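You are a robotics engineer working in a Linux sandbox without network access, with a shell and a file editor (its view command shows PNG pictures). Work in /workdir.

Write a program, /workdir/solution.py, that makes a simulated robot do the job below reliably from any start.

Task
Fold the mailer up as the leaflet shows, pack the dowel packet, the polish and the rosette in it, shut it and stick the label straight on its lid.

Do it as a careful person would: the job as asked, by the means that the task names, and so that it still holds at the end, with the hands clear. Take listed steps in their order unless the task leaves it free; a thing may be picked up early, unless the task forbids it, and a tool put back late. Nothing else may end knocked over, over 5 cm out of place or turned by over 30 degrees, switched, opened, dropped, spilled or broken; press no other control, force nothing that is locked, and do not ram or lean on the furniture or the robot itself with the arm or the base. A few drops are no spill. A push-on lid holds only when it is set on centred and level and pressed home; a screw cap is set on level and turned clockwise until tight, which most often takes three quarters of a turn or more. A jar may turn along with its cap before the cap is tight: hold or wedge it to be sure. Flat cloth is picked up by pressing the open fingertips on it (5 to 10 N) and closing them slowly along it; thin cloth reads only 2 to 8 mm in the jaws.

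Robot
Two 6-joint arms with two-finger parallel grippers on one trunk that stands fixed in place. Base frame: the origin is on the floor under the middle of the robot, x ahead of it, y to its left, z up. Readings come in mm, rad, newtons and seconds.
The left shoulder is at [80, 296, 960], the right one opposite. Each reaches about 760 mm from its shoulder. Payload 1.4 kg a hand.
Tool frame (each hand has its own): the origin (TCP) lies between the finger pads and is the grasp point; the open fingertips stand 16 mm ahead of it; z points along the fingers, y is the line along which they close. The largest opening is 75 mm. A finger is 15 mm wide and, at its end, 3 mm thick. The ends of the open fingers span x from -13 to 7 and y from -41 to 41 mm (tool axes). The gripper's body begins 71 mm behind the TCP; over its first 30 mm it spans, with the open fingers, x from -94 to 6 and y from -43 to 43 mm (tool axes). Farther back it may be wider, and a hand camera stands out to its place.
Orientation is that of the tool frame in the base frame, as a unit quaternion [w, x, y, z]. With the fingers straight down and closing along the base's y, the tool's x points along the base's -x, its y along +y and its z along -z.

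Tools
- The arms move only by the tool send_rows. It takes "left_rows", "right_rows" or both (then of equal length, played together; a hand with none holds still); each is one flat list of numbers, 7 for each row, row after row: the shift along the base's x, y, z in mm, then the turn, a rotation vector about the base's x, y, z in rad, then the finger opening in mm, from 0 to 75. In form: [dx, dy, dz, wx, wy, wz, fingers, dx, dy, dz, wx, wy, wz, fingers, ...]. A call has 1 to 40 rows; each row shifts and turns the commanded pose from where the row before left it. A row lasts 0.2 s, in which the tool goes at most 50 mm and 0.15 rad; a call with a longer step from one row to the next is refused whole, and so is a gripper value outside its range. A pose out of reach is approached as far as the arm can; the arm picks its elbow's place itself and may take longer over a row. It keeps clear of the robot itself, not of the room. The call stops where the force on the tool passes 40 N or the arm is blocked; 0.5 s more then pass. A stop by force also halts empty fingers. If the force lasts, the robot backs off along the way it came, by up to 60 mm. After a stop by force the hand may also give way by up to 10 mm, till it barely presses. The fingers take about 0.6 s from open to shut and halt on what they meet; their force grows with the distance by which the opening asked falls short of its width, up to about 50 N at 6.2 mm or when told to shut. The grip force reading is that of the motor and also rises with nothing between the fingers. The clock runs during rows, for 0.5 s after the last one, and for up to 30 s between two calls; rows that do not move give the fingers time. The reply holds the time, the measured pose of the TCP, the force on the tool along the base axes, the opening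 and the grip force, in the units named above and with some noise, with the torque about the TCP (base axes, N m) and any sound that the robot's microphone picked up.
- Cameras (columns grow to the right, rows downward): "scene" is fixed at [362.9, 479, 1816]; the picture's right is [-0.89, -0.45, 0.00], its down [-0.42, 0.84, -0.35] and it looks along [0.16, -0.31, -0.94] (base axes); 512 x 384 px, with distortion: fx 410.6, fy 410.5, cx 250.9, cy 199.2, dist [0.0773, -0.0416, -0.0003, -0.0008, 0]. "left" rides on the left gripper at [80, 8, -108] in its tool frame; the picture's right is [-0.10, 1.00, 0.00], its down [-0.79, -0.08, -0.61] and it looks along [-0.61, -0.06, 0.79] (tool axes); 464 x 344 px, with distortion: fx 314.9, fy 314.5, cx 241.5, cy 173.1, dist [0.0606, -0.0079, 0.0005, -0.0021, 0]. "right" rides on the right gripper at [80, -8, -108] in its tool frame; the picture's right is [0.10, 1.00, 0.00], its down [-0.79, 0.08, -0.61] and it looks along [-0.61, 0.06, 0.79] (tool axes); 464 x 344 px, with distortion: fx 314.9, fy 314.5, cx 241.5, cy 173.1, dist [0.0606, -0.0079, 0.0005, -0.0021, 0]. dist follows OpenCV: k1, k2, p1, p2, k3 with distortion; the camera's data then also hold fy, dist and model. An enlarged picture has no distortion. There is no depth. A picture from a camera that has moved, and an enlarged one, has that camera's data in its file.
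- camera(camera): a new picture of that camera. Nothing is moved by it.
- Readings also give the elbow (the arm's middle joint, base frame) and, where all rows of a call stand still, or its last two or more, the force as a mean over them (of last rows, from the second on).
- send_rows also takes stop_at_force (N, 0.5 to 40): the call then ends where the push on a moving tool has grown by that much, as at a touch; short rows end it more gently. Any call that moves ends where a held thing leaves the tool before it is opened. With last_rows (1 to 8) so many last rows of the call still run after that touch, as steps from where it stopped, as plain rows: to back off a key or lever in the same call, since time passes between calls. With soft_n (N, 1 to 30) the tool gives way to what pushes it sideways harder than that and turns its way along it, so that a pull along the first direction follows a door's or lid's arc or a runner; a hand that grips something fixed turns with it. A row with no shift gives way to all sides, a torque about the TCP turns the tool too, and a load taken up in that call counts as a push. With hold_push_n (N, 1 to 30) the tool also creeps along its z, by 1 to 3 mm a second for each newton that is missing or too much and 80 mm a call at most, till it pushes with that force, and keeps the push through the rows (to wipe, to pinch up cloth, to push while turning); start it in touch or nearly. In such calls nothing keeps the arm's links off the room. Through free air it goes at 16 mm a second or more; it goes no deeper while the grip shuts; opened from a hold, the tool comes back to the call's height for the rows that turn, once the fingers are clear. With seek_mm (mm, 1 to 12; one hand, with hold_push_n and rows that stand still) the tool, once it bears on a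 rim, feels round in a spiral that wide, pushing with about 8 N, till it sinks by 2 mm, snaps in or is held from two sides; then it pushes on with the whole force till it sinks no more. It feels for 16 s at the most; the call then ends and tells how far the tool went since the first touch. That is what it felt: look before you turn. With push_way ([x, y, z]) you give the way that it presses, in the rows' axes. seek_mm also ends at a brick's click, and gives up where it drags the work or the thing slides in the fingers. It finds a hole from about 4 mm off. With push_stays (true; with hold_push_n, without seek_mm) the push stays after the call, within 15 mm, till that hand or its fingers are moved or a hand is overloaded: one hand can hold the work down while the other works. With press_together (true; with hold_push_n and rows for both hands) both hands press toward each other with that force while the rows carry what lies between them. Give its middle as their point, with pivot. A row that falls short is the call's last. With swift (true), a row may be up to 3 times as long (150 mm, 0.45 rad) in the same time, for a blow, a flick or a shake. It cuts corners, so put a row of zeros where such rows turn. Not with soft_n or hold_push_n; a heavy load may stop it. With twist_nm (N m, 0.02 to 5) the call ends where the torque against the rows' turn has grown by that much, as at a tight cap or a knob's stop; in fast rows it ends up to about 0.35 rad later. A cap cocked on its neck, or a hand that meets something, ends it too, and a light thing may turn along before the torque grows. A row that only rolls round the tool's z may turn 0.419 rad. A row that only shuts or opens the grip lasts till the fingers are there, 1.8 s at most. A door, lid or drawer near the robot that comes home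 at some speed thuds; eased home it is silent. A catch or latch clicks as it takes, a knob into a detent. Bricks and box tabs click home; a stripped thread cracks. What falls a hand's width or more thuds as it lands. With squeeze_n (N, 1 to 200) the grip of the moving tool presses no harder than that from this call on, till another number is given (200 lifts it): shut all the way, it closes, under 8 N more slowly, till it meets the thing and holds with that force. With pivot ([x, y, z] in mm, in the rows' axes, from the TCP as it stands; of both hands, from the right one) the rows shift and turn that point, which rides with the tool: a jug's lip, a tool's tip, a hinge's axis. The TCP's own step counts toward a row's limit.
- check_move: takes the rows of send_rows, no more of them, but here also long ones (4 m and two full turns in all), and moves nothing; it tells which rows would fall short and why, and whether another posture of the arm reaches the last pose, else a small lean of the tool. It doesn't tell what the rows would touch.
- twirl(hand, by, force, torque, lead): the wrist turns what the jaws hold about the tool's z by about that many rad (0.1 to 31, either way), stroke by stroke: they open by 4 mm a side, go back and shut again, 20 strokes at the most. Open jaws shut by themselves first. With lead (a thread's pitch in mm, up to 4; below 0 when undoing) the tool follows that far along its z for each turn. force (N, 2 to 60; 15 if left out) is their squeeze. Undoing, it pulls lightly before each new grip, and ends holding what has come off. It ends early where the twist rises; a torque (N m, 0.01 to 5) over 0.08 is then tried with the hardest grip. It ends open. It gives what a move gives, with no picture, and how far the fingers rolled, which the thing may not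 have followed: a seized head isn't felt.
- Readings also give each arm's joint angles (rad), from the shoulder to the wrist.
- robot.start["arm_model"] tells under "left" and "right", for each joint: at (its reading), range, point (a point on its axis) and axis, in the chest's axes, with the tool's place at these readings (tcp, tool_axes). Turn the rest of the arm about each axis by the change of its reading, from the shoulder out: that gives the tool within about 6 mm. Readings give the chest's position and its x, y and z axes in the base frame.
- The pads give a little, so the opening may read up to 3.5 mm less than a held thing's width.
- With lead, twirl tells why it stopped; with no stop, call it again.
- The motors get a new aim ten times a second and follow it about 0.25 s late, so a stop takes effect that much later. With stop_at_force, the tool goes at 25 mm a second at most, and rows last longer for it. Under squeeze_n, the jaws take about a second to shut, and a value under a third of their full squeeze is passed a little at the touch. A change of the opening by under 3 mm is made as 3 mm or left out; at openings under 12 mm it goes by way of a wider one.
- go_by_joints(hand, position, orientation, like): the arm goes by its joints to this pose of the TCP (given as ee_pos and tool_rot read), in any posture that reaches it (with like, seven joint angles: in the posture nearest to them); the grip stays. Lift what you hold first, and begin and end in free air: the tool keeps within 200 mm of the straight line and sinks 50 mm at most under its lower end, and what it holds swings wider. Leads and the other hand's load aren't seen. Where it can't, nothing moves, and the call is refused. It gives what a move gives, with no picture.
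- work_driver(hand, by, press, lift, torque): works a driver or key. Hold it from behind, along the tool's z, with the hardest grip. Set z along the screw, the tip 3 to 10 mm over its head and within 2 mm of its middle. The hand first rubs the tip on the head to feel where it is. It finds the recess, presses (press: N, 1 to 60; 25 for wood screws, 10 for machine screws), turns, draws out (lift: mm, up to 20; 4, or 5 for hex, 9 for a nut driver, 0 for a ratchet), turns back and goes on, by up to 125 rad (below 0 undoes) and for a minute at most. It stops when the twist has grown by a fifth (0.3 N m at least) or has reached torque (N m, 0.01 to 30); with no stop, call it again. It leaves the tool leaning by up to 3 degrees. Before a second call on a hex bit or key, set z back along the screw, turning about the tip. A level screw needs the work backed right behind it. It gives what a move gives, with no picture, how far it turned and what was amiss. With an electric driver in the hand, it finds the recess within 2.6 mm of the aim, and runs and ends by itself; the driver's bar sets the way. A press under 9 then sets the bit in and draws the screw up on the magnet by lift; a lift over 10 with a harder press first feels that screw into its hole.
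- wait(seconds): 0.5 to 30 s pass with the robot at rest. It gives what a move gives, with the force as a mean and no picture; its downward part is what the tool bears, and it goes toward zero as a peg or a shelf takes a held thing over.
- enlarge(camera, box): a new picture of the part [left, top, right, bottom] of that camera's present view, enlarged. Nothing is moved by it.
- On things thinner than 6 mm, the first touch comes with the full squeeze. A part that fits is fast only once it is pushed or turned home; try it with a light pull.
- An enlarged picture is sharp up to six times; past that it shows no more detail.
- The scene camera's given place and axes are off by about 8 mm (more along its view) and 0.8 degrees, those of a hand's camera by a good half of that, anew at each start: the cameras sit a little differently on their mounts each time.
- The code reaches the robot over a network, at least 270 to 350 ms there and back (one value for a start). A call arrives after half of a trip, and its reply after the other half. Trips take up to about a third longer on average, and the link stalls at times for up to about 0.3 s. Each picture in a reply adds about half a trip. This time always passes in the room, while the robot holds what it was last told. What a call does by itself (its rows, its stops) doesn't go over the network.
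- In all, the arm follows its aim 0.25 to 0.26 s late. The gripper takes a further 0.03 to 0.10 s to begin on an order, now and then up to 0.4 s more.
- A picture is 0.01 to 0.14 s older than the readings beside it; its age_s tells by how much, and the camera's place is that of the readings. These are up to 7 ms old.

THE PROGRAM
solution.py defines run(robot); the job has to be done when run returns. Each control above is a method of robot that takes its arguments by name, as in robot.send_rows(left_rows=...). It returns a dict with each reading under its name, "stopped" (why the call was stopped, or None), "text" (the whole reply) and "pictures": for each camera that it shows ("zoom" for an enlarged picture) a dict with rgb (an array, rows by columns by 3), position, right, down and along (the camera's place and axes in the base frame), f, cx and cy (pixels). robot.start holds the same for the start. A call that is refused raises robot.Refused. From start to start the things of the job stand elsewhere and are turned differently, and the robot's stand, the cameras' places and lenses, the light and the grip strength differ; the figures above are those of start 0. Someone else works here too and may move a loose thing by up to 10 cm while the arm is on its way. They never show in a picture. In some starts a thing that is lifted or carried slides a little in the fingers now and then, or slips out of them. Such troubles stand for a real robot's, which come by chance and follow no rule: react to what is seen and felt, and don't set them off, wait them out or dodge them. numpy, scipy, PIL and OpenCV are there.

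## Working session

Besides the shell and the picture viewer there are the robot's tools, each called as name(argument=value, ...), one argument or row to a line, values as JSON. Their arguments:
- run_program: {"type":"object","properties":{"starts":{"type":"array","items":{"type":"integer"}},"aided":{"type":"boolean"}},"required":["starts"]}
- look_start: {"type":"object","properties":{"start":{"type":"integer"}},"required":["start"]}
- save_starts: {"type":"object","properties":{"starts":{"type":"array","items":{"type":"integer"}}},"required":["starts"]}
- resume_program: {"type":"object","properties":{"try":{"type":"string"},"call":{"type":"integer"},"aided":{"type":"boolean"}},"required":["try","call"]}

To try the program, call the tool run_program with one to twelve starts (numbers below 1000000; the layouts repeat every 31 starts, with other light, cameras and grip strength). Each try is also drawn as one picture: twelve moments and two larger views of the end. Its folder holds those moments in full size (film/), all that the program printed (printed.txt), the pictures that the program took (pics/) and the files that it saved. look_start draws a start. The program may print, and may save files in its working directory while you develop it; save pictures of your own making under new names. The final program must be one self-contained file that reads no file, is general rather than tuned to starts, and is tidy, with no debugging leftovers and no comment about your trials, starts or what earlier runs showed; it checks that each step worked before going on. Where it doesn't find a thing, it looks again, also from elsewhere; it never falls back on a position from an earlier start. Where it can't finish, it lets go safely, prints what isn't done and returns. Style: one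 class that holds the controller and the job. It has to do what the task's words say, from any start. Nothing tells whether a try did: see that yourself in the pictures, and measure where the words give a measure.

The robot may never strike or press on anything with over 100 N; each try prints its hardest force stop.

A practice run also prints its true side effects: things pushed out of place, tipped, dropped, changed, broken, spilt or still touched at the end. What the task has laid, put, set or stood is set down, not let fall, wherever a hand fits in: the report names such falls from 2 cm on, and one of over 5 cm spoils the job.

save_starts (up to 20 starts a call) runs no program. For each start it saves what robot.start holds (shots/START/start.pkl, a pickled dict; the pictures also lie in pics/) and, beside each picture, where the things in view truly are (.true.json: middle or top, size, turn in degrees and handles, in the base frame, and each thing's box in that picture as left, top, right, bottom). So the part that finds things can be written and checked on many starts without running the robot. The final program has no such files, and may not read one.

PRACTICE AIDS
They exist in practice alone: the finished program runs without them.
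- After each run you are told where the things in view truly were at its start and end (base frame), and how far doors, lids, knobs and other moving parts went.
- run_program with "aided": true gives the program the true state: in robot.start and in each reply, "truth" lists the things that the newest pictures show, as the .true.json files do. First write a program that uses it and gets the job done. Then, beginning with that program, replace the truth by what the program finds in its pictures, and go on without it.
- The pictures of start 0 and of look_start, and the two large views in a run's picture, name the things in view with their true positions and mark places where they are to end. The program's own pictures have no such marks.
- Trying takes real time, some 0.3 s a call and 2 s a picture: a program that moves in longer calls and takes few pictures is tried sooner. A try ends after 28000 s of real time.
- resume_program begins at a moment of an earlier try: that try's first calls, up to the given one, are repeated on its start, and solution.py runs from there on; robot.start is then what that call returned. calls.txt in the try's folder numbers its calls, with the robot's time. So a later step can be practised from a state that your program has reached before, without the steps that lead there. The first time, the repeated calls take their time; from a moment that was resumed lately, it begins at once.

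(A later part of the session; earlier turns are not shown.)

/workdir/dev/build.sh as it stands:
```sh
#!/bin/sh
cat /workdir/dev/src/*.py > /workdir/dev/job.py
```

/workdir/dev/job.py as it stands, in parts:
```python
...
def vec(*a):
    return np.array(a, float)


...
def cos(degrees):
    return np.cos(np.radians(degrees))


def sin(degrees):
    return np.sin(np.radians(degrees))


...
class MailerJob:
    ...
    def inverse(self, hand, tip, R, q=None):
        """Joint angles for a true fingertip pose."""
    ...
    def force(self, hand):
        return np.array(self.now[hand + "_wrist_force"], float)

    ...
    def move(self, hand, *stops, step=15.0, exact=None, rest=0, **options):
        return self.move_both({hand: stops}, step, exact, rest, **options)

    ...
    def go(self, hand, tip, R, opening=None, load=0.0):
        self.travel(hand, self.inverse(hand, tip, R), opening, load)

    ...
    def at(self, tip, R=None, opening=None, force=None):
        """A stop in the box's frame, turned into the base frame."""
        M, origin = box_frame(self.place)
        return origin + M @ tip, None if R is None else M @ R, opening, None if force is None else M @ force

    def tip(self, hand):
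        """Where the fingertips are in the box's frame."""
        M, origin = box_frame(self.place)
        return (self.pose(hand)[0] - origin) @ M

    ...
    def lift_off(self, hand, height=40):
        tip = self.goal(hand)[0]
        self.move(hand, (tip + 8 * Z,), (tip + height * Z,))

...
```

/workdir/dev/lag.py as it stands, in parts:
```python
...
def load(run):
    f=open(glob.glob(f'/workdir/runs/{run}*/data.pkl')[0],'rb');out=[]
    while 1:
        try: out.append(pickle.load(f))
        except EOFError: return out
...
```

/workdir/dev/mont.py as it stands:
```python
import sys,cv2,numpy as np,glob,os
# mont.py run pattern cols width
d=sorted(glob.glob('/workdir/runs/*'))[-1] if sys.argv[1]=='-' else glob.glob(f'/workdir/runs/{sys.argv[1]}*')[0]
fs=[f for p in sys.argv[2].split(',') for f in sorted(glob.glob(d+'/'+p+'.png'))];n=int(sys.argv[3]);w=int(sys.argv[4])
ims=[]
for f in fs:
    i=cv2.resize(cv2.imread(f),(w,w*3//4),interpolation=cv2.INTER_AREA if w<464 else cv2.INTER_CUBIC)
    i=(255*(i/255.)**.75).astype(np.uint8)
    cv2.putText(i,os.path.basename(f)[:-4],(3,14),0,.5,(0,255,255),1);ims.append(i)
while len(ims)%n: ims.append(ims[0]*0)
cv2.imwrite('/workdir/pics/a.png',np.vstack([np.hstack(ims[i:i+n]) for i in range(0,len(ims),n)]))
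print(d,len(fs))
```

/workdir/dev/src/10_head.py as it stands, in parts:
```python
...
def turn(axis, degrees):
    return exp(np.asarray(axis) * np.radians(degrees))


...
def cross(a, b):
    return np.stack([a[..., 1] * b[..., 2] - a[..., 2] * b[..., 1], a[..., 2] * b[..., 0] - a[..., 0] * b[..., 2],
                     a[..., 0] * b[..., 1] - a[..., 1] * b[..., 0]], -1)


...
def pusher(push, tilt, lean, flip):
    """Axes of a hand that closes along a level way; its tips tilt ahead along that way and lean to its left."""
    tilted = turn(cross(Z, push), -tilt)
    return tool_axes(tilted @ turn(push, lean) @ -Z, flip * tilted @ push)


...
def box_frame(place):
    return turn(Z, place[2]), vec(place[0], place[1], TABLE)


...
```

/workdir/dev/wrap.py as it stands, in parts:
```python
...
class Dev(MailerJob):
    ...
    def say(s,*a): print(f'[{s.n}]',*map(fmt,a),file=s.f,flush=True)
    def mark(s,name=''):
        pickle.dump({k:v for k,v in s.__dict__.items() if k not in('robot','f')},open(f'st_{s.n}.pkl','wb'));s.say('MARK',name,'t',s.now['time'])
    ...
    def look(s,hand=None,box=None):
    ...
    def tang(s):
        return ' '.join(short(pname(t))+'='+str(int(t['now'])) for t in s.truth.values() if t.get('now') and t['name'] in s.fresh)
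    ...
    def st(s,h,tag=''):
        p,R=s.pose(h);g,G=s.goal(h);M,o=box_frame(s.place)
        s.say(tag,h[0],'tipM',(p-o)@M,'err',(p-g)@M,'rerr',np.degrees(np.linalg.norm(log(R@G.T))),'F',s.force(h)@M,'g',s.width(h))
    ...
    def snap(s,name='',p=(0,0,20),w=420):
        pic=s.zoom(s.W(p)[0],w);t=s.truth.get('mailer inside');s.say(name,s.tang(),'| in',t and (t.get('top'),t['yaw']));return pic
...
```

```bash
cd /workdir; python3 - <<'E'
import json,glob
d=json.load(open(glob.glob('shots/20/pics/*scene*.true.json')[0]))
for t in (d if isinstance(d,list) else d['things']): print(str(t)[:330])
E
ls runs; tail -40 runs/030*/log.txt
```

```text
{'name': 'mailer', 'centre': [453.0, 93.0, 741.0], 'size': [186.0, 103.0, 3.0], 'yaw': -108.0, 'tilt': 0, 'foot_top_z': [740.0, 743.0], 'box': [198, 219, 271, 271]}
{'name': 'dowel packet', 'centre': [427.0, -198.0, 750.0], 'size': [56.0, 36.0, 20.0], 'yaw': 113.0, 'tilt': 0, 'foot_top_z': [740.0, 760.0], 'box': [313, 186, 334, 208]}
{'name': 'mailer inside', 'top': [456.0, 92.0, 743.0], 'size': [142.0, 76.0], 'yaw': -108.0}
{'name': 'polish', 'centre': [323.0, -365.0, 749.0], 'size': [45.0, 45.0, 18.0], 'yaw': -75.0, 'tilt': 0, 'foot_top_z': [740.0, 758.0], 'box': [382, 187, 399, 202]}
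{'name': 'rosette', 'centre': [418.0, -281.0, 749.0], 'size': [42.0, 42.0, 18.0], 'yaw': 3.0, 'tilt': 0, 'foot_top_z': [740.0, 758.0], 'box': [339, 179, 354, 193]}
{'name': 'label', 'centre': [587.0, -159.0, 815.0], 'size': [60.0, 80.0, 0.0], 'yaw': -59.0, 'tilt': 0, 'foot_top_z': [815.0, 816.0], 'box': [266, 140, 298, 166]}
{'name': 'mailer right front ear', 'centre': [346.0, 10.0, 741.0], 'handles': [[344.0, -8.0, 741.0]], 'moves': 'turns', 'axis': [-0.95, 0.3, 0.0], 'pivot': [350.0, 32.0, 741.0], 'now': -0.0, 'shut_open': [90.0, 0.0]}
{'name': 'mailer front wall', 'centre': [378.0, 117.0, 741.0], 'moves': 'turns', 'axis': [0.3, 0.95, 0.0], 'pivot': [403.0, 109.0, 741.0], 'now': 0.0, 'shut_open': [90.0, 0.0], 'box': [208, 252, 271, 290]}
{'name': 'mailer right outer wall', 'centre': [416.0, -21.0, 741.0], 'moves': 'turns', 'axis': [-0.95, 0.3, 0.0], 'pivot': [424.0, 4.0, 741.0], 'now': -0.0, 'shut_open': [90.0, 0.0], 'box': [262, 216, 271, 233]}
{'name': 'mailer right wall top', 'centre': [407.0, -49.0, 741.0], 'moves': 'turns', 'axis': [-0.95, 0.3, 0.0], 'pivot': [408.0, -46.0, 741.0], 'now': -0.0, 'shut_open': [90.0, 0.0]}
{'name': 'mailer right inner wall', 'centre': [398.0, -77.0, 741.0], 'handles': [[393.0, -95.0, 741.0]], 'moves': 'turns', 'axis': [-0.95, 0.3, 0.0], 'pivot': [406.0, -53.0, 741.0], 'now': 0.0, 'shut_open': [90.0, 0.0]}
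{'name': 'mailer left front ear', 'centre': [413.0, 224.0, 741.0], 'handles': [[422.0, 239.0, 741.0]], 'moves': 'turns', 'axis': [0.95, -0.3, 0.0], 'pivot': [405.0, 203.0, 741.0], 'now': -0.0, 'shut_open': [90.0, 0.0], 'box': [192, 272, 212, 291]}
{'name': 'mailer right back ear', 'centre': [492.0, -37.0, 741.0], 'handles': [[483.0, -52.0, 741.0]], 'moves': 'turns', 'axis': [-0.95, 0.3, 0.0], 'pivot': [500.0, -16.0, 741.0], 'now': 0.0, 'shut_open': [90.0, 0.0], 'box': [256, 202, 274, 218]}
{'name': 'mailer back wall', 'centre': [527.0, 70.0, 741.0], 'moves': 'turns', 'axis': [-0.3, -0.95, 0.0], 'pivot': [502.0, 78.0, 741.0], 'now': -0.0, 'shut_open': [90.0, 0.0], 'box': [195, 203, 261, 236]}
{'name': 'mailer left outer wall', 'centre': [489.0, 208.0, 741.0], 'moves': 'turns', 'axis': [0.95, -0.3, 0.0], 'pivot': [481.0, 182.0, 741.0], 'now': -0.0, 'shut_open': [90.0, 0.0], 'box': [179, 237, 207, 277]}
{'name': 'label feeder', 'centre': [624.0, -137.0, 777.0], 'size': [120.0, 118.0, 75.0], 'yaw': -59.0, 'tilt': 0, 'foot_top_z': [740.0, 815.0], 'box': [242, 126, 294, 182]}
003_start2
004_start6
005_start6
006_start13
007_start20
007_start21
008_start20
009_start20
010_start20
011_start20
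012_start20
013_start20
014_start20
015_start20
016_start20
017_start20
018_start20
019_start20
020_start20
021_start20
022_start20
023_start20
024_start20
025_start20
026_start20
027_start20
028_start20
029_start20
030_start20
[56]  r tipM [52.9, 33.3, -6.2] err [2.9, -1.7, -9.2] rerr 4.0 F [-0.6, 1.5, 25.2] g 0.0
[69] --- 0 10 0 z -0.9 4.3
[70] at [1.1, 0.3, 0.8] [0.5, -1.5, 0.7]
[71] STOPPED stopped in row 9 (left hand): the arm was blocked (hand on something outside); the commanded pose is now the measured one
[71] pre [-0.8, 2.7, -0.5] [0.7, -0.9, -0.6]
[72] STOPPED stopped in row 5 (left hand): the arm was blocked (hand on something outside); the commanded pose is now the measured one
[72] lift 0 [-8.6, 11.5, 1.8] [0.3, -0.6, -0.5]
[73] fw=0 row=0 rbe=0 bw=0 [467.0, 93.0, 743.0] -110.0
[74] lift 8 [0.8, 97.0, 46.9] [-0.3, 1.4, -0.4]
[76] rest fw=0 rbe=0
[87] --- 8 10 0 z -0.6 3.9
[88] at [-0.3, -4.9, -0.7] [-0.6, -3.3, 3.0]
[89] pre [-7.0, 81.2, 31.8] [-0.4, -0.8, -1.2]
[90] lift 0 [-4.9, 95.6, 47.7] [0.4, -0.9, -0.5]
[92] rest fw=0 rbe=0
[104] --- -8 10 0 z -0.2 4.5
[105] at [-0.2, 1.1, 0.3] [-0.5, -1.1, 0.7]
[106] pre [-6.2, 31.9, 0.1] [-1.3, -6.9, -0.1]
[107] lift 0 [-8.4, 34.0, 3.0] [-3.6, -7.1, -2.2]
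[109] rest fw=1 rbe=0 bw=0 rw=0
[111] flat fw=1 rbe=0 bw=0 rw=0
[121] --- 0 10 50 z 2.7 4.7
[122] at [0.5, -2.9, 2.6] [1.2, -2.2, 2.5]
[123] pre [-3.2, 82.4, 24.3] [0.1, 0.7, -1.6]
[124] lift 0 [-3.2, 92.1, 40.7] [-0.1, -0.3, -0.3]
[126] rest rbe=0 bw=0 rw=0
[140] --- 0 7 0 z -0.7 5.8
[141] at [0.5, 2.1, 0.7] [0.4, -1.3, 0.1]
[142] pre [-1.5, 57.9, 11.2] [0.2, -1.0, -0.9]
[143] lift 0 [1.4, 70.2, 25.1] [0.2, -0.3, -0.7]
[145] rest rbe=0 bw=0 rw=0
[157] --- 0 13 0 z -0.8 4.5
[158] at [0.3, -0.4, 0.1] [0.3, -1.1, 1.1]
[159] pre [-2.1, 114.2, 39.0] [0.4, 1.2, -1.5]
[160] lift 0 [-2.9, 120.9, 51.6] [0.2, 0.5, -0.9]
[162] rest rbe=0 bw=0 rw=0
```

```bash
cd /workdir; python3 - <<'E'
import cv2,glob,numpy as np
ims=[]
for i in range(31):
    im=cv2.imread(glob.glob(f'shots/{i}/pics/*scene.png')[0]);im=cv2.resize(im,(320,240),interpolation=cv2.INTER_AREA);im=(255*(im/255.)**.8).astype(np.uint8)
    cv2.putText(im,str(i),(3,16),0,.6,(0,255,255),2);ims.append(im)
while len(ims)%6: ims.append(ims[0]*0)
cv2.imwrite('pics/a.png',np.vstack([np.hstack(ims[i:i+6]) for i in range(0,len(ims),6)]))
E
```

```text
(no output)
```

View /workdir/pics/a.png

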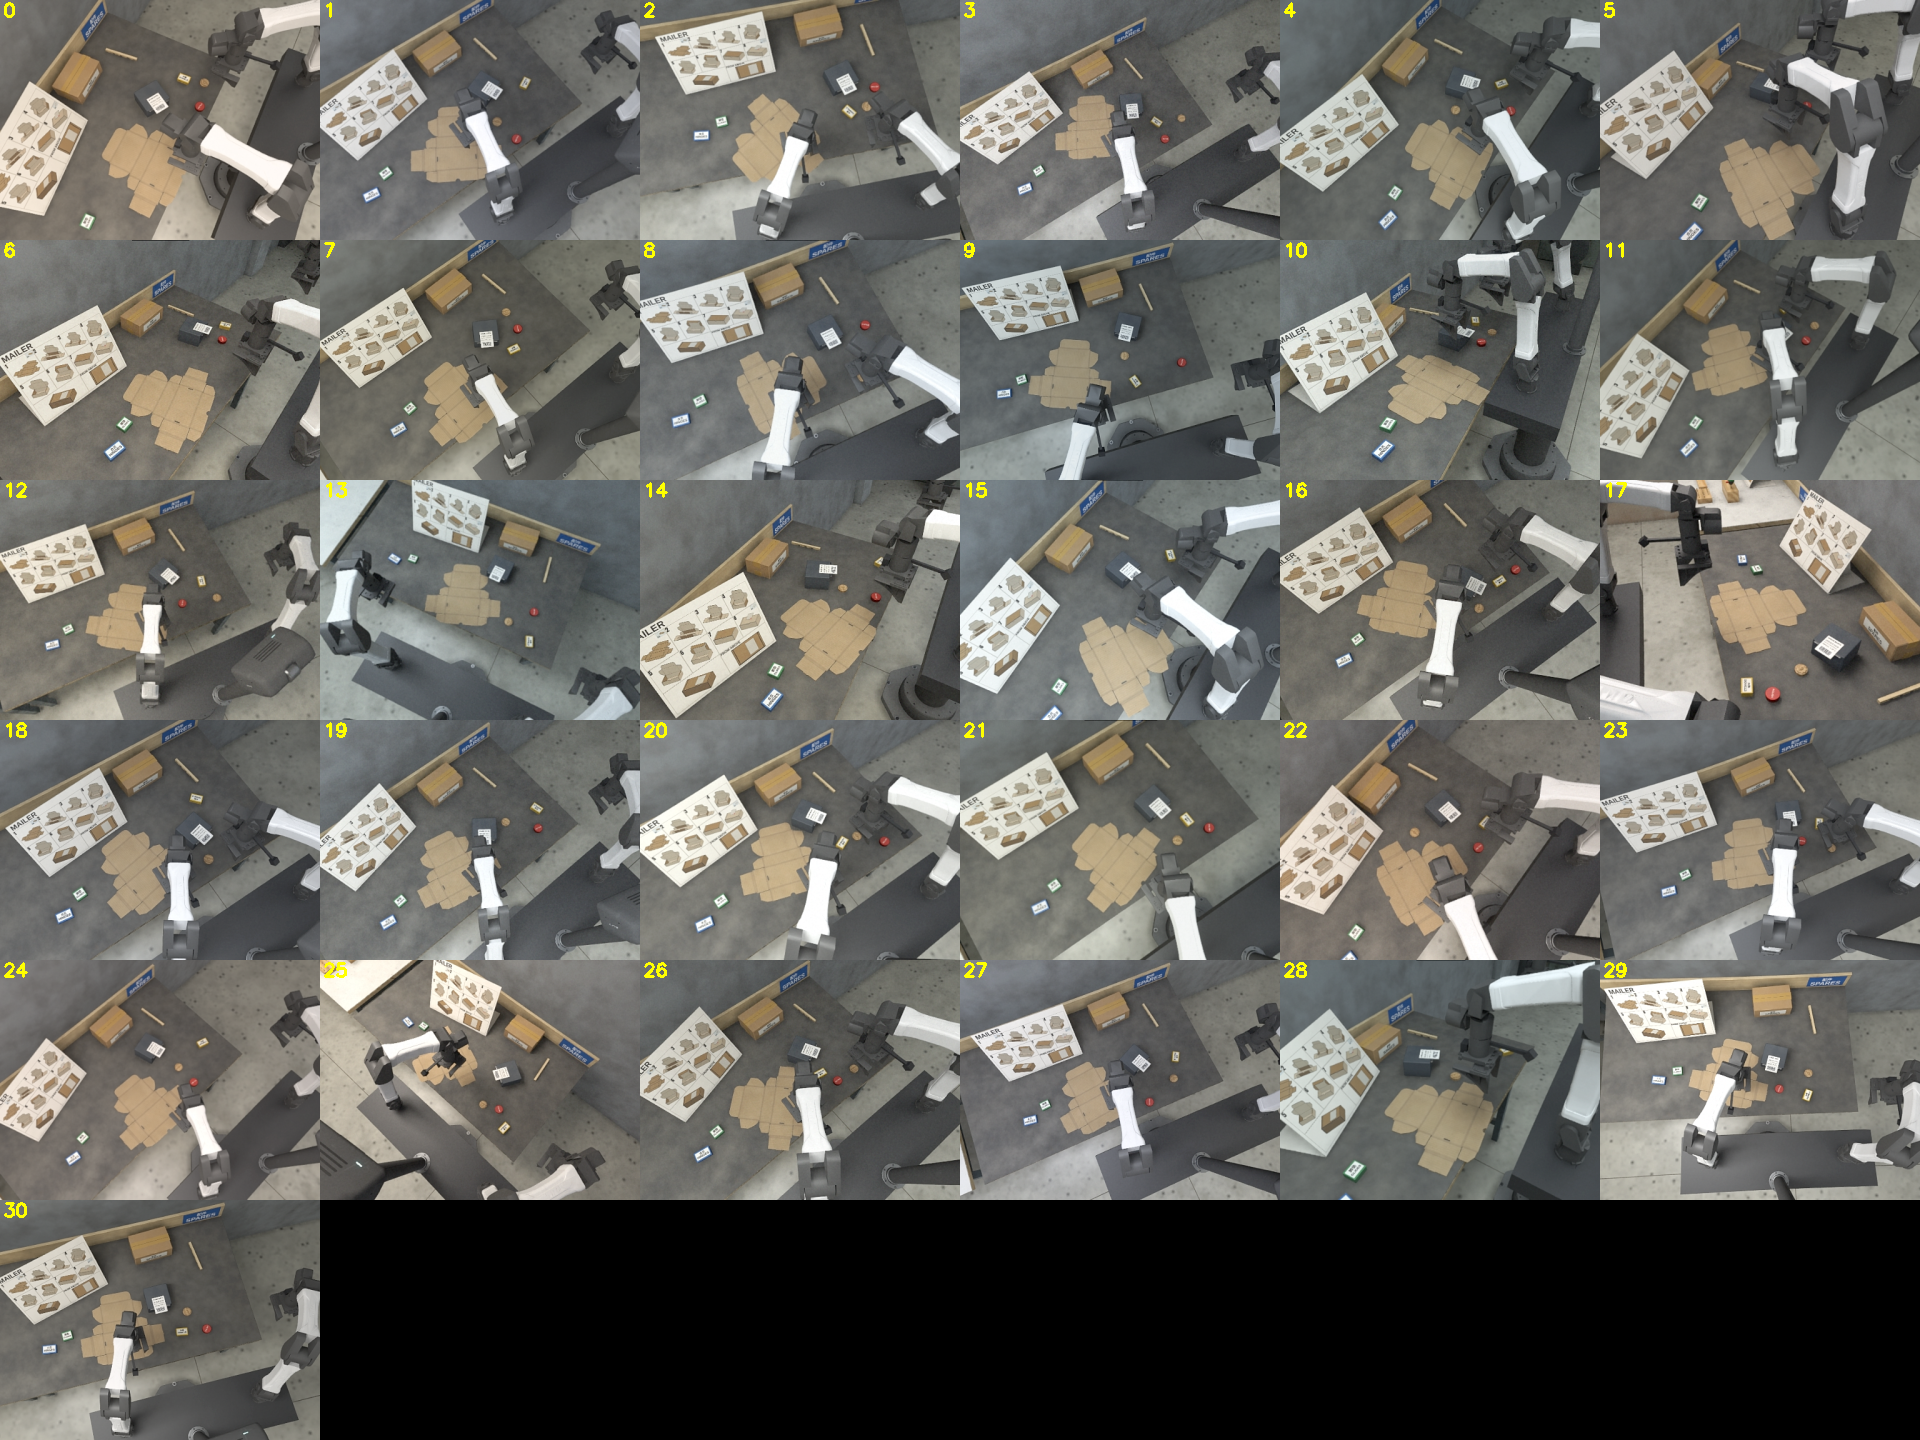

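```bash
cd /workdir; sh dev/build.sh; cat > solution.py <<'E'
import sys; sys.path.insert(0,'/workdir/dev')
from wrap import *
def run(robot):
    b=Dev(robot,('026',55));name='front wall';h='left';M=box_frame(b.place)[0]
    b.move('right',b.at(vec(50,35,3),force=-25*Z),rest=1);b.st('right')
    edge=vec(-25,-103.8,0)
    op=60
    b.go(h,*b.at(edge+23*Y+40*Z,pusher(Y,5,0,-1),op)[:3])
    for tilt,F in [(8,3),(8,4.5),(16,4.5),(8,6)]:
        R=pusher(Y,tilt,0,-1);fw=turn(X,tilt)@Y
        off=fw*op/2
        def P(y,z,**k): return b.at(edge+off+vec(0,y,z),**k)
        b.move(h,P(-5,22,R=R,opening=abs(op)),exact=1);b.move(h,P(-5,8),step=4,exact=.8)
        for z in (3,1,-.5,-2,-3.5,-5,-7):
            b.move(h,P(-5,z),step=3,rest=1)
            if b.force(h)[2]>3.: break
        z=(b.tip(h)-off)[2];b.say('---',tilt,F,op,'z',z,b.force(h)[2])
        b.move(h,P(-5,z),P(0,z),step=3);b.say('at',b.tip(h)-off-edge,b.force(h)@M)
        b.move(h,*[P(0,z,force=F*u*Y-2*Z) for u in(.2,.4,.6,.8,.9,1)],rest=2);b.say('pre',b.tip(h)-off-edge,b.force(h)@M)
        for a in (0,8,16,24,32):
            b.move(h,P(52*(1-cos(a)),z+52*sin(a),force=F*vec(0,cos(a),-sin(a))+2.5*vec(0,sin(a),cos(a))),step=4,rest=1);t=b.tip(h)-off-edge;b.say('lift',a,t,b.force(h)@M)
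            if t[1]>20: break
            if t[2]>1.5: b.look(h);b.say(b.tang(),b.truth['mailer inside']['top'],b.truth['mailer inside']['yaw'])
        b.move(h,P(3,z+20),P(-8,z+14),P(-8,35),step=8);b.look(h);b.say('rest',b.tang());b.mark()
        if b.truth['mailer front wall']['now']>4: break
E
```

```text
(no output)
```

resume_program(
  try="026_start20",
  call=55,
  aided=true,
)

```text
start 20: the program ran to its end; ended at 274 s after 73 calls; force stops 0; side effects: sp mailer is still touched; picture: runs/031_start20/film.png
truly, at the start (base frame, mm): mailer middle [453.0, 93.0, 741.0], turned -108.0 degrees; dowel packet middle [427.0, -198.0, 750.0], turned 113.0 degrees; mailer inside top [456.0, 92.0, 743.0], turned -108.0 degrees; polish middle [323.0, -365.0, 749.0], turned -75.0 degrees; rosette middle [418.0, -281.0, 749.0], turned 3.0 degrees; label middle [587.0, -159.0, 815.0], turned -59.0 degrees; mailer right front ear middle [346.0, 10.0, 741.0], turned to -0.0 degrees (shut 90.0, open 0.0); mailer front wall middle [378.0, 117.0, 741.0], turned to 0.0 degrees (shut 90.0, open 0.0); mailer right outer wall middle [416.0, -21.0, 741.0], turned to -0.0 degrees (shut 90.0, open 0.0); mailer right wall top middle [407.0, -49.0, 741.0], turned to -0.0 degrees (shut 90.0, open 0.0); mailer right inner wall middle [398.0, -77.0, 741.0], turned to 0.0 degrees (shut 90.0, open 0.0); mailer left front ear middle [413.0, 224.0, 741.0], turned to -0.0 degrees (shut 90.0, open 0.0); mailer right back ear middle [492.0, -37.0, 741.0], turned to 0.0 degrees (shut 90.0, open 0.0); mailer back wall middle [527.0, 70.0, 741.0], turned to -0.0 degrees (shut 90.0, open 0.0); mailer left outer wall middle [489.0, 208.0, 741.0], turned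 to -0.0 degrees (shut 90.0, open 0.0); label feeder middle [624.0, -137.0, 777.0], turned -59.0 degrees
truly, at the end (base frame, mm): mailer middle [454.0, 94.0, 741.0], turned -109.0 degrees; dowel packet middle [427.0, -198.0, 750.0], turned 113.0 degrees; mailer inside top [458.0, 92.0, 743.0], turned -109.0 degrees; label middle [587.0, -159.0, 815.0], turned -59.0 degrees; mailer front wall middle [380.0, 118.0, 742.0], turned to 0.6 degrees (shut 90.0, open 0.0); mailer right back ear middle [491.0, -37.0, 742.0], turned to 0.0 degrees (shut 90.0, open 0.0); mailer right outer wall middle [416.0, -20.0, 742.0], turned to 0.0 degrees (shut 90.0, open 0.0); mailer back wall middle [528.0, 69.0, 742.0], turned to 0.0 degrees (shut 90.0, open 0.0); mailer right wall top middle [406.0, -48.0, 742.0], turned to -0.0 degrees (shut 90.0, open 0.0); mailer left front ear middle [417.0, 224.0, 742.0], turned to -0.0 degrees (shut 90.0, open 0.0); mailer right inner wall middle [397.0, -76.0, 742.0], turned to -0.0 degrees (shut 90.0, open 0.0); mailer right lid wing middle [569.0, -52.0, 742.0], turned to 0.0 degrees (shut 90.0, open 0.0); mailer right front ear middle [346.0, 12.0, 742.0], turned to 0.0 degrees (shut 90.0, open 0.0); mailer lid middle [600.0, 44.0, 742.0], turned to -0.0 degrees (shut 90.0, open 0.0); mailer left outer wall middle [492.0, 207.0, 742.0], turned to 0.0 degrees (shut 90.0, open 0.0); mailer left wall top middle [502.0, 236.0, 742.0], turned to -0.0 degrees (shut 90.0, open 0.0)
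truly, parts that move: mailer right front ear turns from 90 (shut) to 0 (open) degrees: -0 at the start, -0 to -0 on the way, 0 at the end; mailer front wall turns from 90 (shut) to 0 (open) degrees: 0 at the start, 0 to 6.2 on the way, 0.6 at the end; mailer right outer wall turns from 90 (shut) to 0 (open) degrees: -0 at the start, -0 to -0 on the way, 0 at the end; mailer right wall top turns from 90 (shut) to 0 (open) degrees: -0 at the start, -0 to -0 on the way, -0 at the end; mailer right inner wall turns from 90 (shut) to 0 (open) degrees: 0 at the start, 0 to 0 on the way, -0 at the end; mailer left front ear turns from 90 (shut) to 0 (open) degrees: -0 at the start, -0 to -0 on the way, -0 at the end; mailer right back ear turns from 90 (shut) to 0 (open) degrees: 0 at the start, 0 to 0 on the way, 0 at the end; mailer back wall turns from 90 (shut) to 0 (open) degrees: -0 at the start, -0 to -0 on the way, 0 at the end
```

```bash
cd /workdir; cat $(ls -d runs/* | tail -1)/log.txt
```

```text
[56]  r tipM [52.9, 33.3, -6.2] err [2.9, -1.7, -9.2] rerr 4.0 F [-0.6, 1.5, 25.2] g 0.0
[69] --- 8 3 60 z -0.5 4.6
[70] at [0.6, -0.4, 0.8] [0.7, -1.6, 0.3]
[71] pre [0.7, 1.6, 0.2] [0.3, -3.7, -0.5]
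[72] lift 0 [1.1, 2.3, 1.8] [-1.6, -4.1, -1.1]
[73] fw=1 [456.0, 92.0, 743.0] -108.0
[74] lift 8 [1.2, 30.6, 23.3] [0.1, 0.9, 0.2]
[76] rest fw=0
[76] MARK  t 190.0
[86] --- 8 4.5 60 z -0.7 3.3
[87] at [-0.3, -4.7, -1.0] [-0.6, -3.0, 1.5]
[88] pre [-2.7, 2.7, 0.9] [-0.2, -4.0, -1.0]
[89] lift 0 [-2.1, 3.8, 1.6] [-1.2, -4.4, -1.6]
[90] fw=0 [457.0, 92.0, 743.0] -108.0
[91] lift 8 [-2.3, 3.3, 5.5] [-0.8, -4.2, -2.8]
[92] fw=6 [457.0, 92.0, 743.0] -108.0
[93] lift 16 [-2.4, 51.0, 39.6] [0.0, 0.2, 0.0]
[95] rest fw=0
[95] MARK  t 219.0
[102] --- 16 4.5 60 z -0.3 3.1
[103] at [0.7, -5.9, -1.1] [-0.1, -3.5, 2.8]
[104] pre [-3.1, 3.7, 2.3] [0.1, -4.1, -1.9]
[105] lift 0 [-1.3, 30.6, 18.7] [-0.4, -0.3, -1.2]
[107] rest 
[107] MARK  t 241.1
[119] --- 8 6 60 z -0.7 4.3
[120] at [0.8, -5.9, -1.3] [0.1, -2.8, 2.4]
[121] pre [0.7, 4.1, 1.7] [0.6, -4.6, -0.8]
[122] lift 0 [1.7, 6.0, 3.2] [-1.6, -6.2, -1.5]
[123] fw=0 [458.0, 92.0, 743.0] -108.0
[124] lift 8 [1.7, 4.7, 6.9] [-1.0, -5.4, -2.5]
[125] fw=0 [458.0, 92.0, 743.0] -109.0
[126] lift 16 [1.6, 60.6, 39.7] [0.1, -0.2, -0.4]
[128] rest fw=0
[128] MARK  t 273.3
```

```bash
cd /workdir; cat > solution.py <<'E'
import sys; sys.path.insert(0,'/workdir/dev')
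from wrap import *
def scoop(b,h,edge,push,L,tilt,F,top,name,lean=0,flip=-1,extra=1.0):
    M=box_frame(b.place)[0];R=pusher(push,tilt,lean,flip)
    def P(y,z,**k): return b.at(edge+(y-3)*push+z*Z,**k)
    b.go(h,*P(-5,40,R=R,opening=0)[:3]);b.move(h,P(-5,8),step=6,exact=.8)
    for z in (3,1,-.5,-2,-3.5,-5,-7):
        b.move(h,P(-5,z),step=3,rest=1)
        if b.force(h)[2]>3.: break
    def T(): t=b.tip(h)-edge;return vec(t@push+3,t@cross(Z,push),t[2])
    def Fo(): t=b.force(h)@M;return vec(t@push,t@cross(Z,push),t[2])
    z=T()[2];b.say('---',name,tilt,F,'z',z,b.force(h)[2])
    b.move(h,P(-5,z),P(0,z,force=-1.5*Z),*[P(0,z,force=F*u*push-1.5*Z) for u in(.3,.6,.8,1)],step=3,rest=1);b.say('pre',T(),Fo())
    for a in np.arange(0,top+1,top/4):
        b.move(h,P(L*(1-cos(a)),z+L*sin(a),force=F*(push*cos(a)-Z*sin(a))+extra*a/top*(push*sin(a)+Z*cos(a))),step=4,rest=1);t=T();b.say('lift',a,t,Fo())
        if t[0]>L*(1-cos(a))+15: break
    b.look(h);b.say(b.tang())
    t=T();b.move(h,P(t[0],t[2]),P(-12,t[2]+5),step=6);b.snap('rest',edge,300);b.mark()
def run(robot):
    b=Dev(robot,('026',55));h='left'
    b.move('right',b.at(vec(50,35,3),force=-20*Z),rest=1);b.st('right')
    scoop(b,h,vec(-202,-25,0),X,109,3,3.5,28,'side')
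    b.lift_off(h)
    scoop(b,h,vec(-135.5,-72,0),X,46,3,3.5,36,'ear')
E
```

```text
(no output)
```

resume_program(
  try="026_start20",
  call=55,
  aided=true,
)

```text
start 20: the program ran to its end; ended at 219 s after 37 calls; force stops 0; side effects: sp mailer is still touched; picture: runs/032_start20/film.png
truly, at the start (base frame, mm): mailer middle [453.0, 93.0, 741.0], turned -108.0 degrees; dowel packet middle [427.0, -198.0, 750.0], turned 113.0 degrees; mailer inside top [456.0, 92.0, 743.0], turned -108.0 degrees; polish middle [323.0, -365.0, 749.0], turned -75.0 degrees; rosette middle [418.0, -281.0, 749.0], turned 3.0 degrees; label middle [587.0, -159.0, 815.0], turned -59.0 degrees; mailer right front ear middle [346.0, 10.0, 741.0], turned to -0.0 degrees (shut 90.0, open 0.0); mailer front wall middle [378.0, 117.0, 741.0], turned to 0.0 degrees (shut 90.0, open 0.0); mailer right outer wall middle [416.0, -21.0, 741.0], turned to -0.0 degrees (shut 90.0, open 0.0); mailer right wall top middle [407.0, -49.0, 741.0], turned to -0.0 degrees (shut 90.0, open 0.0); mailer right inner wall middle [398.0, -77.0, 741.0], turned to 0.0 degrees (shut 90.0, open 0.0); mailer left front ear middle [413.0, 224.0, 741.0], turned to -0.0 degrees (shut 90.0, open 0.0); mailer right back ear middle [492.0, -37.0, 741.0], turned to 0.0 degrees (shut 90.0, open 0.0); mailer back wall middle [527.0, 70.0, 741.0], turned to -0.0 degrees (shut 90.0, open 0.0); mailer left outer wall middle [489.0, 208.0, 741.0], turned to -0.0 degrees (shut 90.0, open 0.0); label feeder middle [624.0, -137.0, 777.0], turned -59.0 degrees
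truly, at the end (base frame, mm): mailer middle [452.0, 93.0, 741.0], turned -107.0 degrees; dowel packet middle [427.0, -198.0, 750.0], turned 113.0 degrees; mailer inside top [456.0, 92.0, 743.0], turned -107.0 degrees; label middle [587.0, -159.0, 815.0], turned -59.0 degrees; mailer left front ear middle [412.0, 223.0, 746.0], turned to 11.7 degrees (shut 90.0, open 0.0); mailer right back ear middle [492.0, -37.0, 742.0], turned to 0.0 degrees (shut 90.0, open 0.0); mailer right outer wall middle [416.0, -21.0, 742.0], turned to 0.0 degrees (shut 90.0, open 0.0); mailer back wall middle [526.0, 70.0, 741.0], turned to 0.0 degrees (shut 90.0, open 0.0); mailer left wall top middle [496.0, 236.0, 742.0], turned to -0.2 degrees (shut 90.0, open 0.0); mailer left inner wall middle [505.0, 264.0, 742.0], turned to -0.0 degrees (shut 90.0, open 0.0); mailer left outer wall middle [488.0, 208.0, 742.0], turned to 0.1 degrees (shut 90.0, open 0.0); mailer right wall top middle [407.0, -50.0, 742.0], turned to -0.0 degrees (shut 90.0, open 0.0); mailer right inner wall middle [399.0, -77.0, 742.0], turned to -0.0 degrees (shut 90.0, open 0.0); mailer right lid wing middle [570.0, -49.0, 742.0], turned to 0.0 degrees (shut 90.0, open 0.0); mailer right front ear middle [345.0, 9.0, 742.0], turned to 0.0 degrees (shut 90.0, open 0.0); mailer lid middle [599.0, 47.0, 742.0], turned to -0.0 degrees (shut 90.0, open 0.0)
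truly, parts that move: mailer right front ear turns from 90 (shut) to 0 (open) degrees: -0 at the start, -0 to -0 on the way, 0 at the end; mailer front wall turns from 90 (shut) to 0 (open) degrees: 0 at the start, 0 to 0 on the way, -0 at the end; mailer right outer wall turns from 90 (shut) to 0 (open) degrees: -0 at the start, -0 to -0 on the way, 0 at the end; mailer right wall top turns from 90 (shut) to 0 (open) degrees: -0 at the start, -0 to -0 on the way, -0 at the end; mailer right inner wall turns from 90 (shut) to 0 (open) degrees: 0 at the start, 0 to 0 on the way, -0 at the end; mailer left front ear turns from 90 (shut) to 0 (open) degrees: -0 at the start, -0 to 32.4 on the way, 11.7 at the end; mailer right back ear turns from 90 (shut) to 0 (open) degrees: 0 at the start, 0 to 0 on the way, 0 at the end; mailer back wall turns from 90 (shut) to 0 (open) degrees: -0 at the start, -0 to -0 on the way, 0 at the end
```

```bash
cd /workdir; cat $(ls -d runs/* | tail -1)/log.txt; python3 dev/mont.py - 'p*' 4 400
```

```text
[56]  r tipM [51.9, 34.3, -3.1] err [1.9, -0.7, -6.1] rerr 3.8 F [0.5, 0.3, 21.8] g 0.0
[64] --- side 3 3.5 z 0.7 4.3
[65] pre [-3.6, -2.0, -0.2] [-6.1, 1.3, 5.4]
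[66] lift 0.0 [-3.5, -2.0, 0.2] [-5.4, 1.8, 4.2]
[67] lift 7.0 [1.3, -1.1, 7.6] [-3.1, 0.4, -1.3]
[68] lift 14.0 [4.5, -1.0, 23.4] [-4.1, 0.0, -0.7]
[69] lift 21.0 [7.8, -1.2, 33.5] [-3.6, 0.3, -0.5]
[70] lift 28.0 [32.6, -4.4, 44.3] [1.7, -0.1, -1.7]
[71] low=0 lwt=0
[73] rest low=0 lwt=0 | in ([456.0, 92.0, 743.0], -108.0)
[73] MARK  t 187.1
[83] --- ear 3 3.5 z 0.1 4.1
[84] pre [-1.9, -0.7, -0.6] [-6.1, 1.0, 5.5]
[85] lift 0.0 [1.2, -1.1, -0.1] [-4.5, -0.7, 0.9]
[86] lift 9.0 [2.4, -1.0, 4.9] [-3.6, -1.0, -1.3]
[87] lift 18.0 [3.5, -1.1, 11.0] [-3.4, 0.0, -1.4]
[88] lift 27.0 [5.9, -1.6, 17.7] [-4.7, 0.2, -0.9]
[89] lift 36.0 [9.5, -1.4, 25.1] [-4.6, -0.5, 1.4]
[90] lfe=32 low=0 lwt=0
[92] rest lfe=11 low=0 lwt=0 | in ([456.0, 92.0, 743.0], -107.0)
[92] MARK  t 218.7
/workdir/runs/032_start20 4
```

View /workdir/pics/a.png

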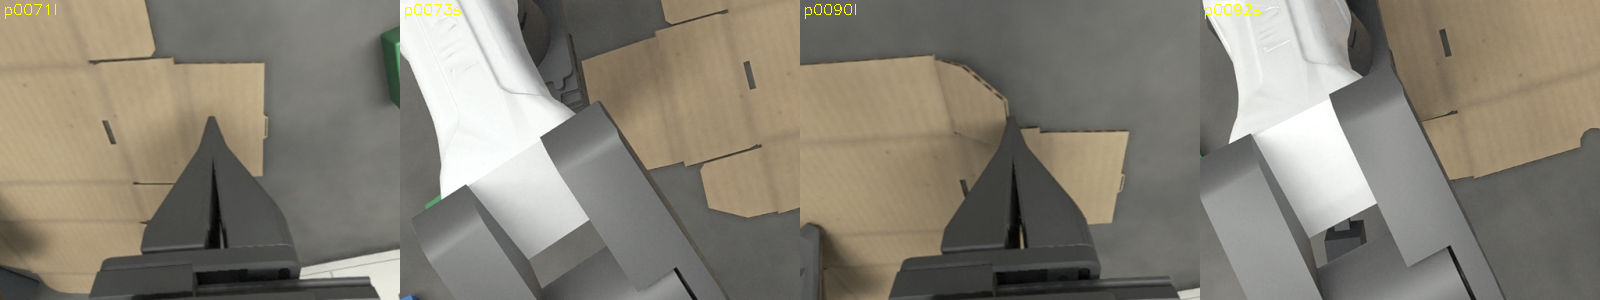

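```bash
cd /workdir; cat > solution.py <<'E'
import sys; sys.path.insert(0,'/workdir/dev')
from wrap import *
def touch(b,h,p,R,op):
    b.go(h,*b.at(p+40*Z,R,op)[:3]);b.move(h,b.at(p+8*Z),step=6,exact=.6)
    for z in (3,1,-.5,-2,-3.5,-5,-7):
        b.move(h,b.at(p+z*Z),step=3,rest=1)
        if b.force(h)[2]>3.: break
    z=b.tip(h)[2];b.move(h,b.at(p+(z-1)*Z));b.st(h,'touch');return z
def run(robot):
    b=Dev(robot,('026',55));h='left';M=box_frame(b.place)[0]
    b.move('right',b.at(vec(50,35,3),force=-20*Z),rest=1)
    for depth in (4,6.5,9):
        p=vec(0,-103.8-7+depth,0);R=pusher(X,0,-3,-1)
        z=touch(b,h,p,R,0);b.zoomed=b.look(h,[170,110,310,215])
        b.move(h,b.at(p+(z-1)*Z,opening=10),b.at(p+(z-1)*Z,opening=14),b.at(p+(z-1)*Z,opening=18),rest=3);b.st(h,'spread');b.say('grip',b.now[h+'_grip_force']);b.look(h,[170,110,310,215])
        for a in (8,16,24,32):
            b.move(h,b.at(p+vec(0,50*(1-cos(a)),z+50*sin(a)),force=min(a/6,2+a/16)*vec(0,sin(a),cos(a))),step=4,rest=1);b.st(h,a);b.say('grip',b.now[h+'_grip_force'])
        b.look(h);b.say(b.tang());ok=b.truth['mailer front wall']['now']>10
        if ok: b.move(h,b.at(p+vec(0,2,z+14)),step=4)
        b.move(h,(None,None,0),rest=2);b.lift_off(h);b.look(h);b.say('rest',b.tang());b.mark()
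        if ok: break
    p=vec(-202-7.5,0,0);R=pusher(Y,0,0,-1)
    for flip in (-1,1):
        try:
            R=pusher(Y,0,0,flip);b.inverse(h,*b.at(p,R)[:2]);b.say('flip',flip,R[:,0]);break
        except Failure: pass
    z=touch(b,h,p-2*X,R,26)
    b.move(h,b.at(p+z*Z,force=1.5*X-.5*Z),rest=1);b.st(h,'against')
    b.move(h,b.at(p+z*Z,opening=13,force=1.5*X-.5*Z),rest=3);b.st(h,'pinch');b.say('grip',b.now[h+'_grip_force']);b.look(h,[170,110,310,215])
    for a in (8,16,24,32,40):
        b.move(h,b.at(p+vec(109*(1-cos(a)),0,z+109*sin(a)),force=vec(sin(a),0,cos(a))*a/30),step=4,rest=1);b.st(h,a)
    b.look(h);b.say(b.tang());b.mark()
E
```

```text
(no output)
```

resume_program(
  try="026_start20",
  call=55,
  aided=true,
)

```text
start 20: the program ran to its end; ended at 289 s after 81 calls; force stops 0; side effects: sp mailer is still touched; picture: runs/033_start20/film.png
truly, at the start (base frame, mm): mailer middle [453.0, 93.0, 741.0], turned -108.0 degrees; dowel packet middle [427.0, -198.0, 750.0], turned 113.0 degrees; mailer inside top [456.0, 92.0, 743.0], turned -108.0 degrees; polish middle [323.0, -365.0, 749.0], turned -75.0 degrees; rosette middle [418.0, -281.0, 749.0], turned 3.0 degrees; label middle [587.0, -159.0, 815.0], turned -59.0 degrees; mailer right front ear middle [346.0, 10.0, 741.0], turned to -0.0 degrees (shut 90.0, open 0.0); mailer front wall middle [378.0, 117.0, 741.0], turned to 0.0 degrees (shut 90.0, open 0.0); mailer right outer wall middle [416.0, -21.0, 741.0], turned to -0.0 degrees (shut 90.0, open 0.0); mailer right wall top middle [407.0, -49.0, 741.0], turned to -0.0 degrees (shut 90.0, open 0.0); mailer right inner wall middle [398.0, -77.0, 741.0], turned to 0.0 degrees (shut 90.0, open 0.0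); mailer left front ear middle [413.0, 224.0, 741.0], turned to -0.0 degrees (shut 90.0, open 0.0); mailer right back ear middle [492.0, -37.0, 741.0], turned to 0.0 degrees (shut 90.0, open 0.0); mailer back wall middle [527.0, 70.0, 741.0], turned to -0.0 degrees (shut 90.0, open 0.0); mailer left outer wall middle [489.0, 208.0, 741.0], turned to -0.0 degrees (shut 90.0, open 0.0); label feeder middle [624.0, -137.0, 777.0], turned -59.0 degrees
truly, at the end (base frame, mm): mailer middle [455.0, 90.0, 741.0], turned -107.0 degrees; dowel packet middle [427.0, -198.0, 750.0], turned 113.0 degrees; mailer inside top [459.0, 89.0, 743.0], turned -107.0 degrees; mailer right back ear middle [495.0, -40.0, 742.0], turned to 1.0 degrees (shut 90.0, open 0.0); mailer right outer wall middle [419.0, -25.0, 742.0], turned to 0.8 degrees (shut 90.0, open 0.0); mailer back wall middle [530.0, 67.0, 741.0], turned to -0.0 degrees (shut 90.0, open 0.0); mailer left inner wall middle [508.0, 261.0, 743.0], turned to 0.1 degrees (shut 90.0, open 0.0); mailer left wall top middle [499.0, 233.0, 742.0], turned to 0.3 degrees (shut 90.0, open 0.0); mailer right wall top middle [410.0, -53.0, 742.0], turned to -0.1 degrees (shut 90.0, open 0.0); mailer left outer wall middle [490.0, 204.0, 742.0], turned to 1.0 degrees (shut 90.0, open 0.0); mailer right lid wing middle [573.0, -53.0, 742.0], turned to 0.0 degrees (shut 90.0, open 0.0); mailer right inner wall middle [402.0, -81.0, 743.0], turned to -0.1 degrees (shut 90.0, open 0.0); mailer right front ear middle [348.0, 5.0, 742.0], turned to 0.5 degrees (shut 90.0, open 0.0); mailer lid middle [602.0, 44.0, 742.0], turned to 0.3 degrees (shut 90.0, open 0.0); mailer front wall middle [381.0, 113.0, 742.0], turned to 0.9 degrees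 (shut 90.0, open 0.0); mailer left back ear middle [561.0, 174.0, 742.0], turned to 0.1 degrees (shut 90.0, open 0.0)
truly, parts that move: mailer right front ear turns from 90 (shut) to 0 (open) degrees: -0 at the start, -0 to 0.7 on the way, 0.5 at the end; mailer front wall turns from 90 (shut) to 0 (open) degrees: 0 at the start, 0 to 9.2 on the way, 0.9 at the end; mailer right outer wall turns from 90 (shut) to 0 (open) degrees: -0 at the start, -0 to 1.4 on the way, 0.8 at the end; mailer right wall top turns from 90 (shut) to 0 (open) degrees: -0 at the start, -0.1 to -0 on the way, -0.1 at the end; mailer right inner wall turns from 90 (shut) to 0 (open) degrees: 0 at the start, -0.1 to 0 on the way, -0.1 at the end; mailer left front ear turns from 90 (shut) to 0 (open) degrees: -0 at the start, -0.1 to 0.1 on the way, -0 at the end; mailer right back ear turns from 90 (shut) to 0 (open) degrees: 0 at the start, 0 to 1.1 on the way, 1 at the end; mailer back wall turns from 90 (shut) to 0 (open) degrees: -0 at the start, -0 to 6.5 on the way, -0 at the end
```

```bash
cd /workdir; cat $(ls -d runs/* | tail -1)/log.txt; python3 dev/mont.py - 'p*' 4 400
```

```text
[67] touch l tipM [-0.7, -107.6, 0.0] err [-0.7, -0.8, 1.3] rerr 0.3 F [-1.4, 3.1, 7.8] g 0.0
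[69] spread l tipM [-2.2, -107.9, 0.3] err [-2.2, -1.1, 1.5] rerr 0.6 F [-2.1, 2.2, 6.4] g 14.9
[69] grip 0.0
[71] 8 l tipM [-3.4, -109.0, 1.7] err [-3.4, -2.6, -5.1] rerr 0.9 F [-0.5, 0.2, -4.2] g 14.9
[71] grip 0.0
[72] 16 l tipM [-4.1, -108.3, 7.7] err [-4.1, -3.4, -5.9] rerr 0.9 F [-0.3, -0.4, -5.0] g 15.2
[72] grip 0.0
[73] 24 l tipM [-2.5, -107.4, 14.6] err [-2.5, -4.9, -5.5] rerr 1.1 F [-1.8, -1.2, -5.9] g 15.5
[73] grip 0.0
[74] 32 l tipM [-2.4, -105.5, 20.9] err [-2.4, -6.3, -5.3] rerr 1.4 F [0.5, -2.5, -5.1] g 15.5
[74] grip 0.0
[75] rfe=0 fw=9 row=0 lfe=0 bw=4 low=0 lbe=0
[78] rest rfe=0 row=1 rbe=1 low=0 lbe=0 l=0
[78] MARK  t 190.1
[88] touch l tipM [0.1, -104.5, -0.1] err [0.1, -0.2, 0.9] rerr 0.1 F [-0.6, -2.5, 2.4] g 0.0
[90] spread l tipM [-0.9, -104.6, 0.1] err [-0.9, -0.3, 1.1] rerr 0.5 F [-0.9, -2.1, 2.1] g 13.9
[90] grip 0.1
[92] 8 l tipM [-0.5, -105.7, 2.0] err [-0.5, -1.8, -5.0] rerr 0.7 F [1.0, 1.0, -4.8] g 13.9
[92] grip 0.1
[93] 16 l tipM [-0.7, -105.2, 7.9] err [-0.7, -2.9, -5.9] rerr 0.7 F [0.6, -0.4, -6.1] g 13.9
[93] grip 0.0
[94] 24 l tipM [-1.1, -103.8, 14.9] err [-1.1, -3.8, -5.5] rerr 0.9 F [1.4, -0.4, -6.2] g 13.9
[94] grip 0.0
[95] 32 l tipM [-1.3, -101.9, 21.0] err [-1.3, -5.2, -5.5] rerr 1.1 F [0.9, -1.6, -5.7] g 14.3
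[95] grip 0.1
[96] rfe=0 fw=6 row=1 rbe=1 bw=5 low=0 lwt=0 lbe=0 l=0
[99] rest rfe=0 fw=0 row=0 rwt=0 riw=0 rbe=1 low=0 lwt=0 lbe=0 l=0
[99] MARK  t 224.4
[106] touch l tipM [-1.6, -102.6, -0.0] err [-1.6, -0.8, 0.9] rerr 0.2 F [-2.5, 0.5, 5.3] g 0.0
[108] spread l tipM [0.8, -102.9, 0.1] err [0.8, -1.2, 1.1] rerr 0.6 F [-0.5, 1.3, 4.9] g 13.3
[108] grip 0.1
[110] 8 l tipM [-0.0, -104.0, 1.6] err [-0.0, -2.7, -5.4] rerr 0.9 F [-0.6, -0.5, -4.8] g 13.3
[110] grip 0.0
[111] 16 l tipM [0.1, -103.3, 8.3] err [0.1, -3.5, -5.5] rerr 1.0 F [-0.2, -0.4, -6.3] g 13.6
[111] grip 0.2
[112] 24 l tipM [1.0, -102.8, 14.5] err [1.0, -5.3, -5.9] rerr 0.9 F [-0.9, -0.9, -6.4] g 13.6
[112] grip 0.1
[113] 32 l tipM [1.3, -100.8, 21.6] err [1.3, -6.6, -5.0] rerr 1.3 F [0.4, -1.6, -6.4] g 13.6
[113] grip 0.1
[114] rfe=0 fw=4 row=1 rwt=0 riw=0 rbe=1 bw=6 low=0 lwt=0 lbe=0 l=0
[117] rest rfe=0 fw=0 row=0 rwt=0 riw=0 lfe=0 rbe=1 low=0 lwt=0 lbe=0 l=0
[117] MARK  t 254.9
[117] flip -1 [1.0, 0.0, 0.0]
[127] touch l tipM [-211.6, 1.0, 1.0] err [-0.1, 1.1, 1.2] rerr 0.1 F [0.7, 0.3, 4.1] g 26.0
[128] against l tipM [-207.9, 1.1, 0.9] err [1.6, 1.2, 0.1] rerr 0.5 F [-3.0, 2.1, 0.1] g 26.0
[129] pinch l tipM [-209.8, 0.8, 0.1] err [-0.3, 0.8, -0.7] rerr 0.2 F [-1.8, 0.8, 1.8] g 13.0
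[129] grip 0.3
[131] 8 l tipM [-206.5, -1.0, 15.2] err [2.0, -1.0, -0.8] rerr 0.4 F [-0.4, 0.8, -1.7] g 13.0
[132] 16 l tipM [-202.3, -2.4, 29.1] err [3.0, -2.4, -1.8] rerr 0.6 F [-0.0, 0.4, -0.6] g 13.0
[133] 24 l tipM [-196.8, -1.8, 43.9] err [3.3, -1.8, -1.3] rerr 0.7 F [-0.8, -0.4, -0.9] g 13.0
[134] 32 l tipM [-187.3, -1.8, 58.3] err [5.7, -1.8, -0.2] rerr 1.0 F [-0.4, 0.9, -1.3] g 13.0
[135] 40 l tipM [-177.4, 0.4, 73.0] err [6.6, 0.4, 2.1] rerr 1.1 F [-0.2, 0.7, -1.5] g 13.0
[136] rfe=0 fw=0 row=0 rwt=0 riw=0 rbe=1 low=1 lwt=0 liw=0 l=0
[136] MARK  t 288.6
/workdir/runs/033_start20 14
```

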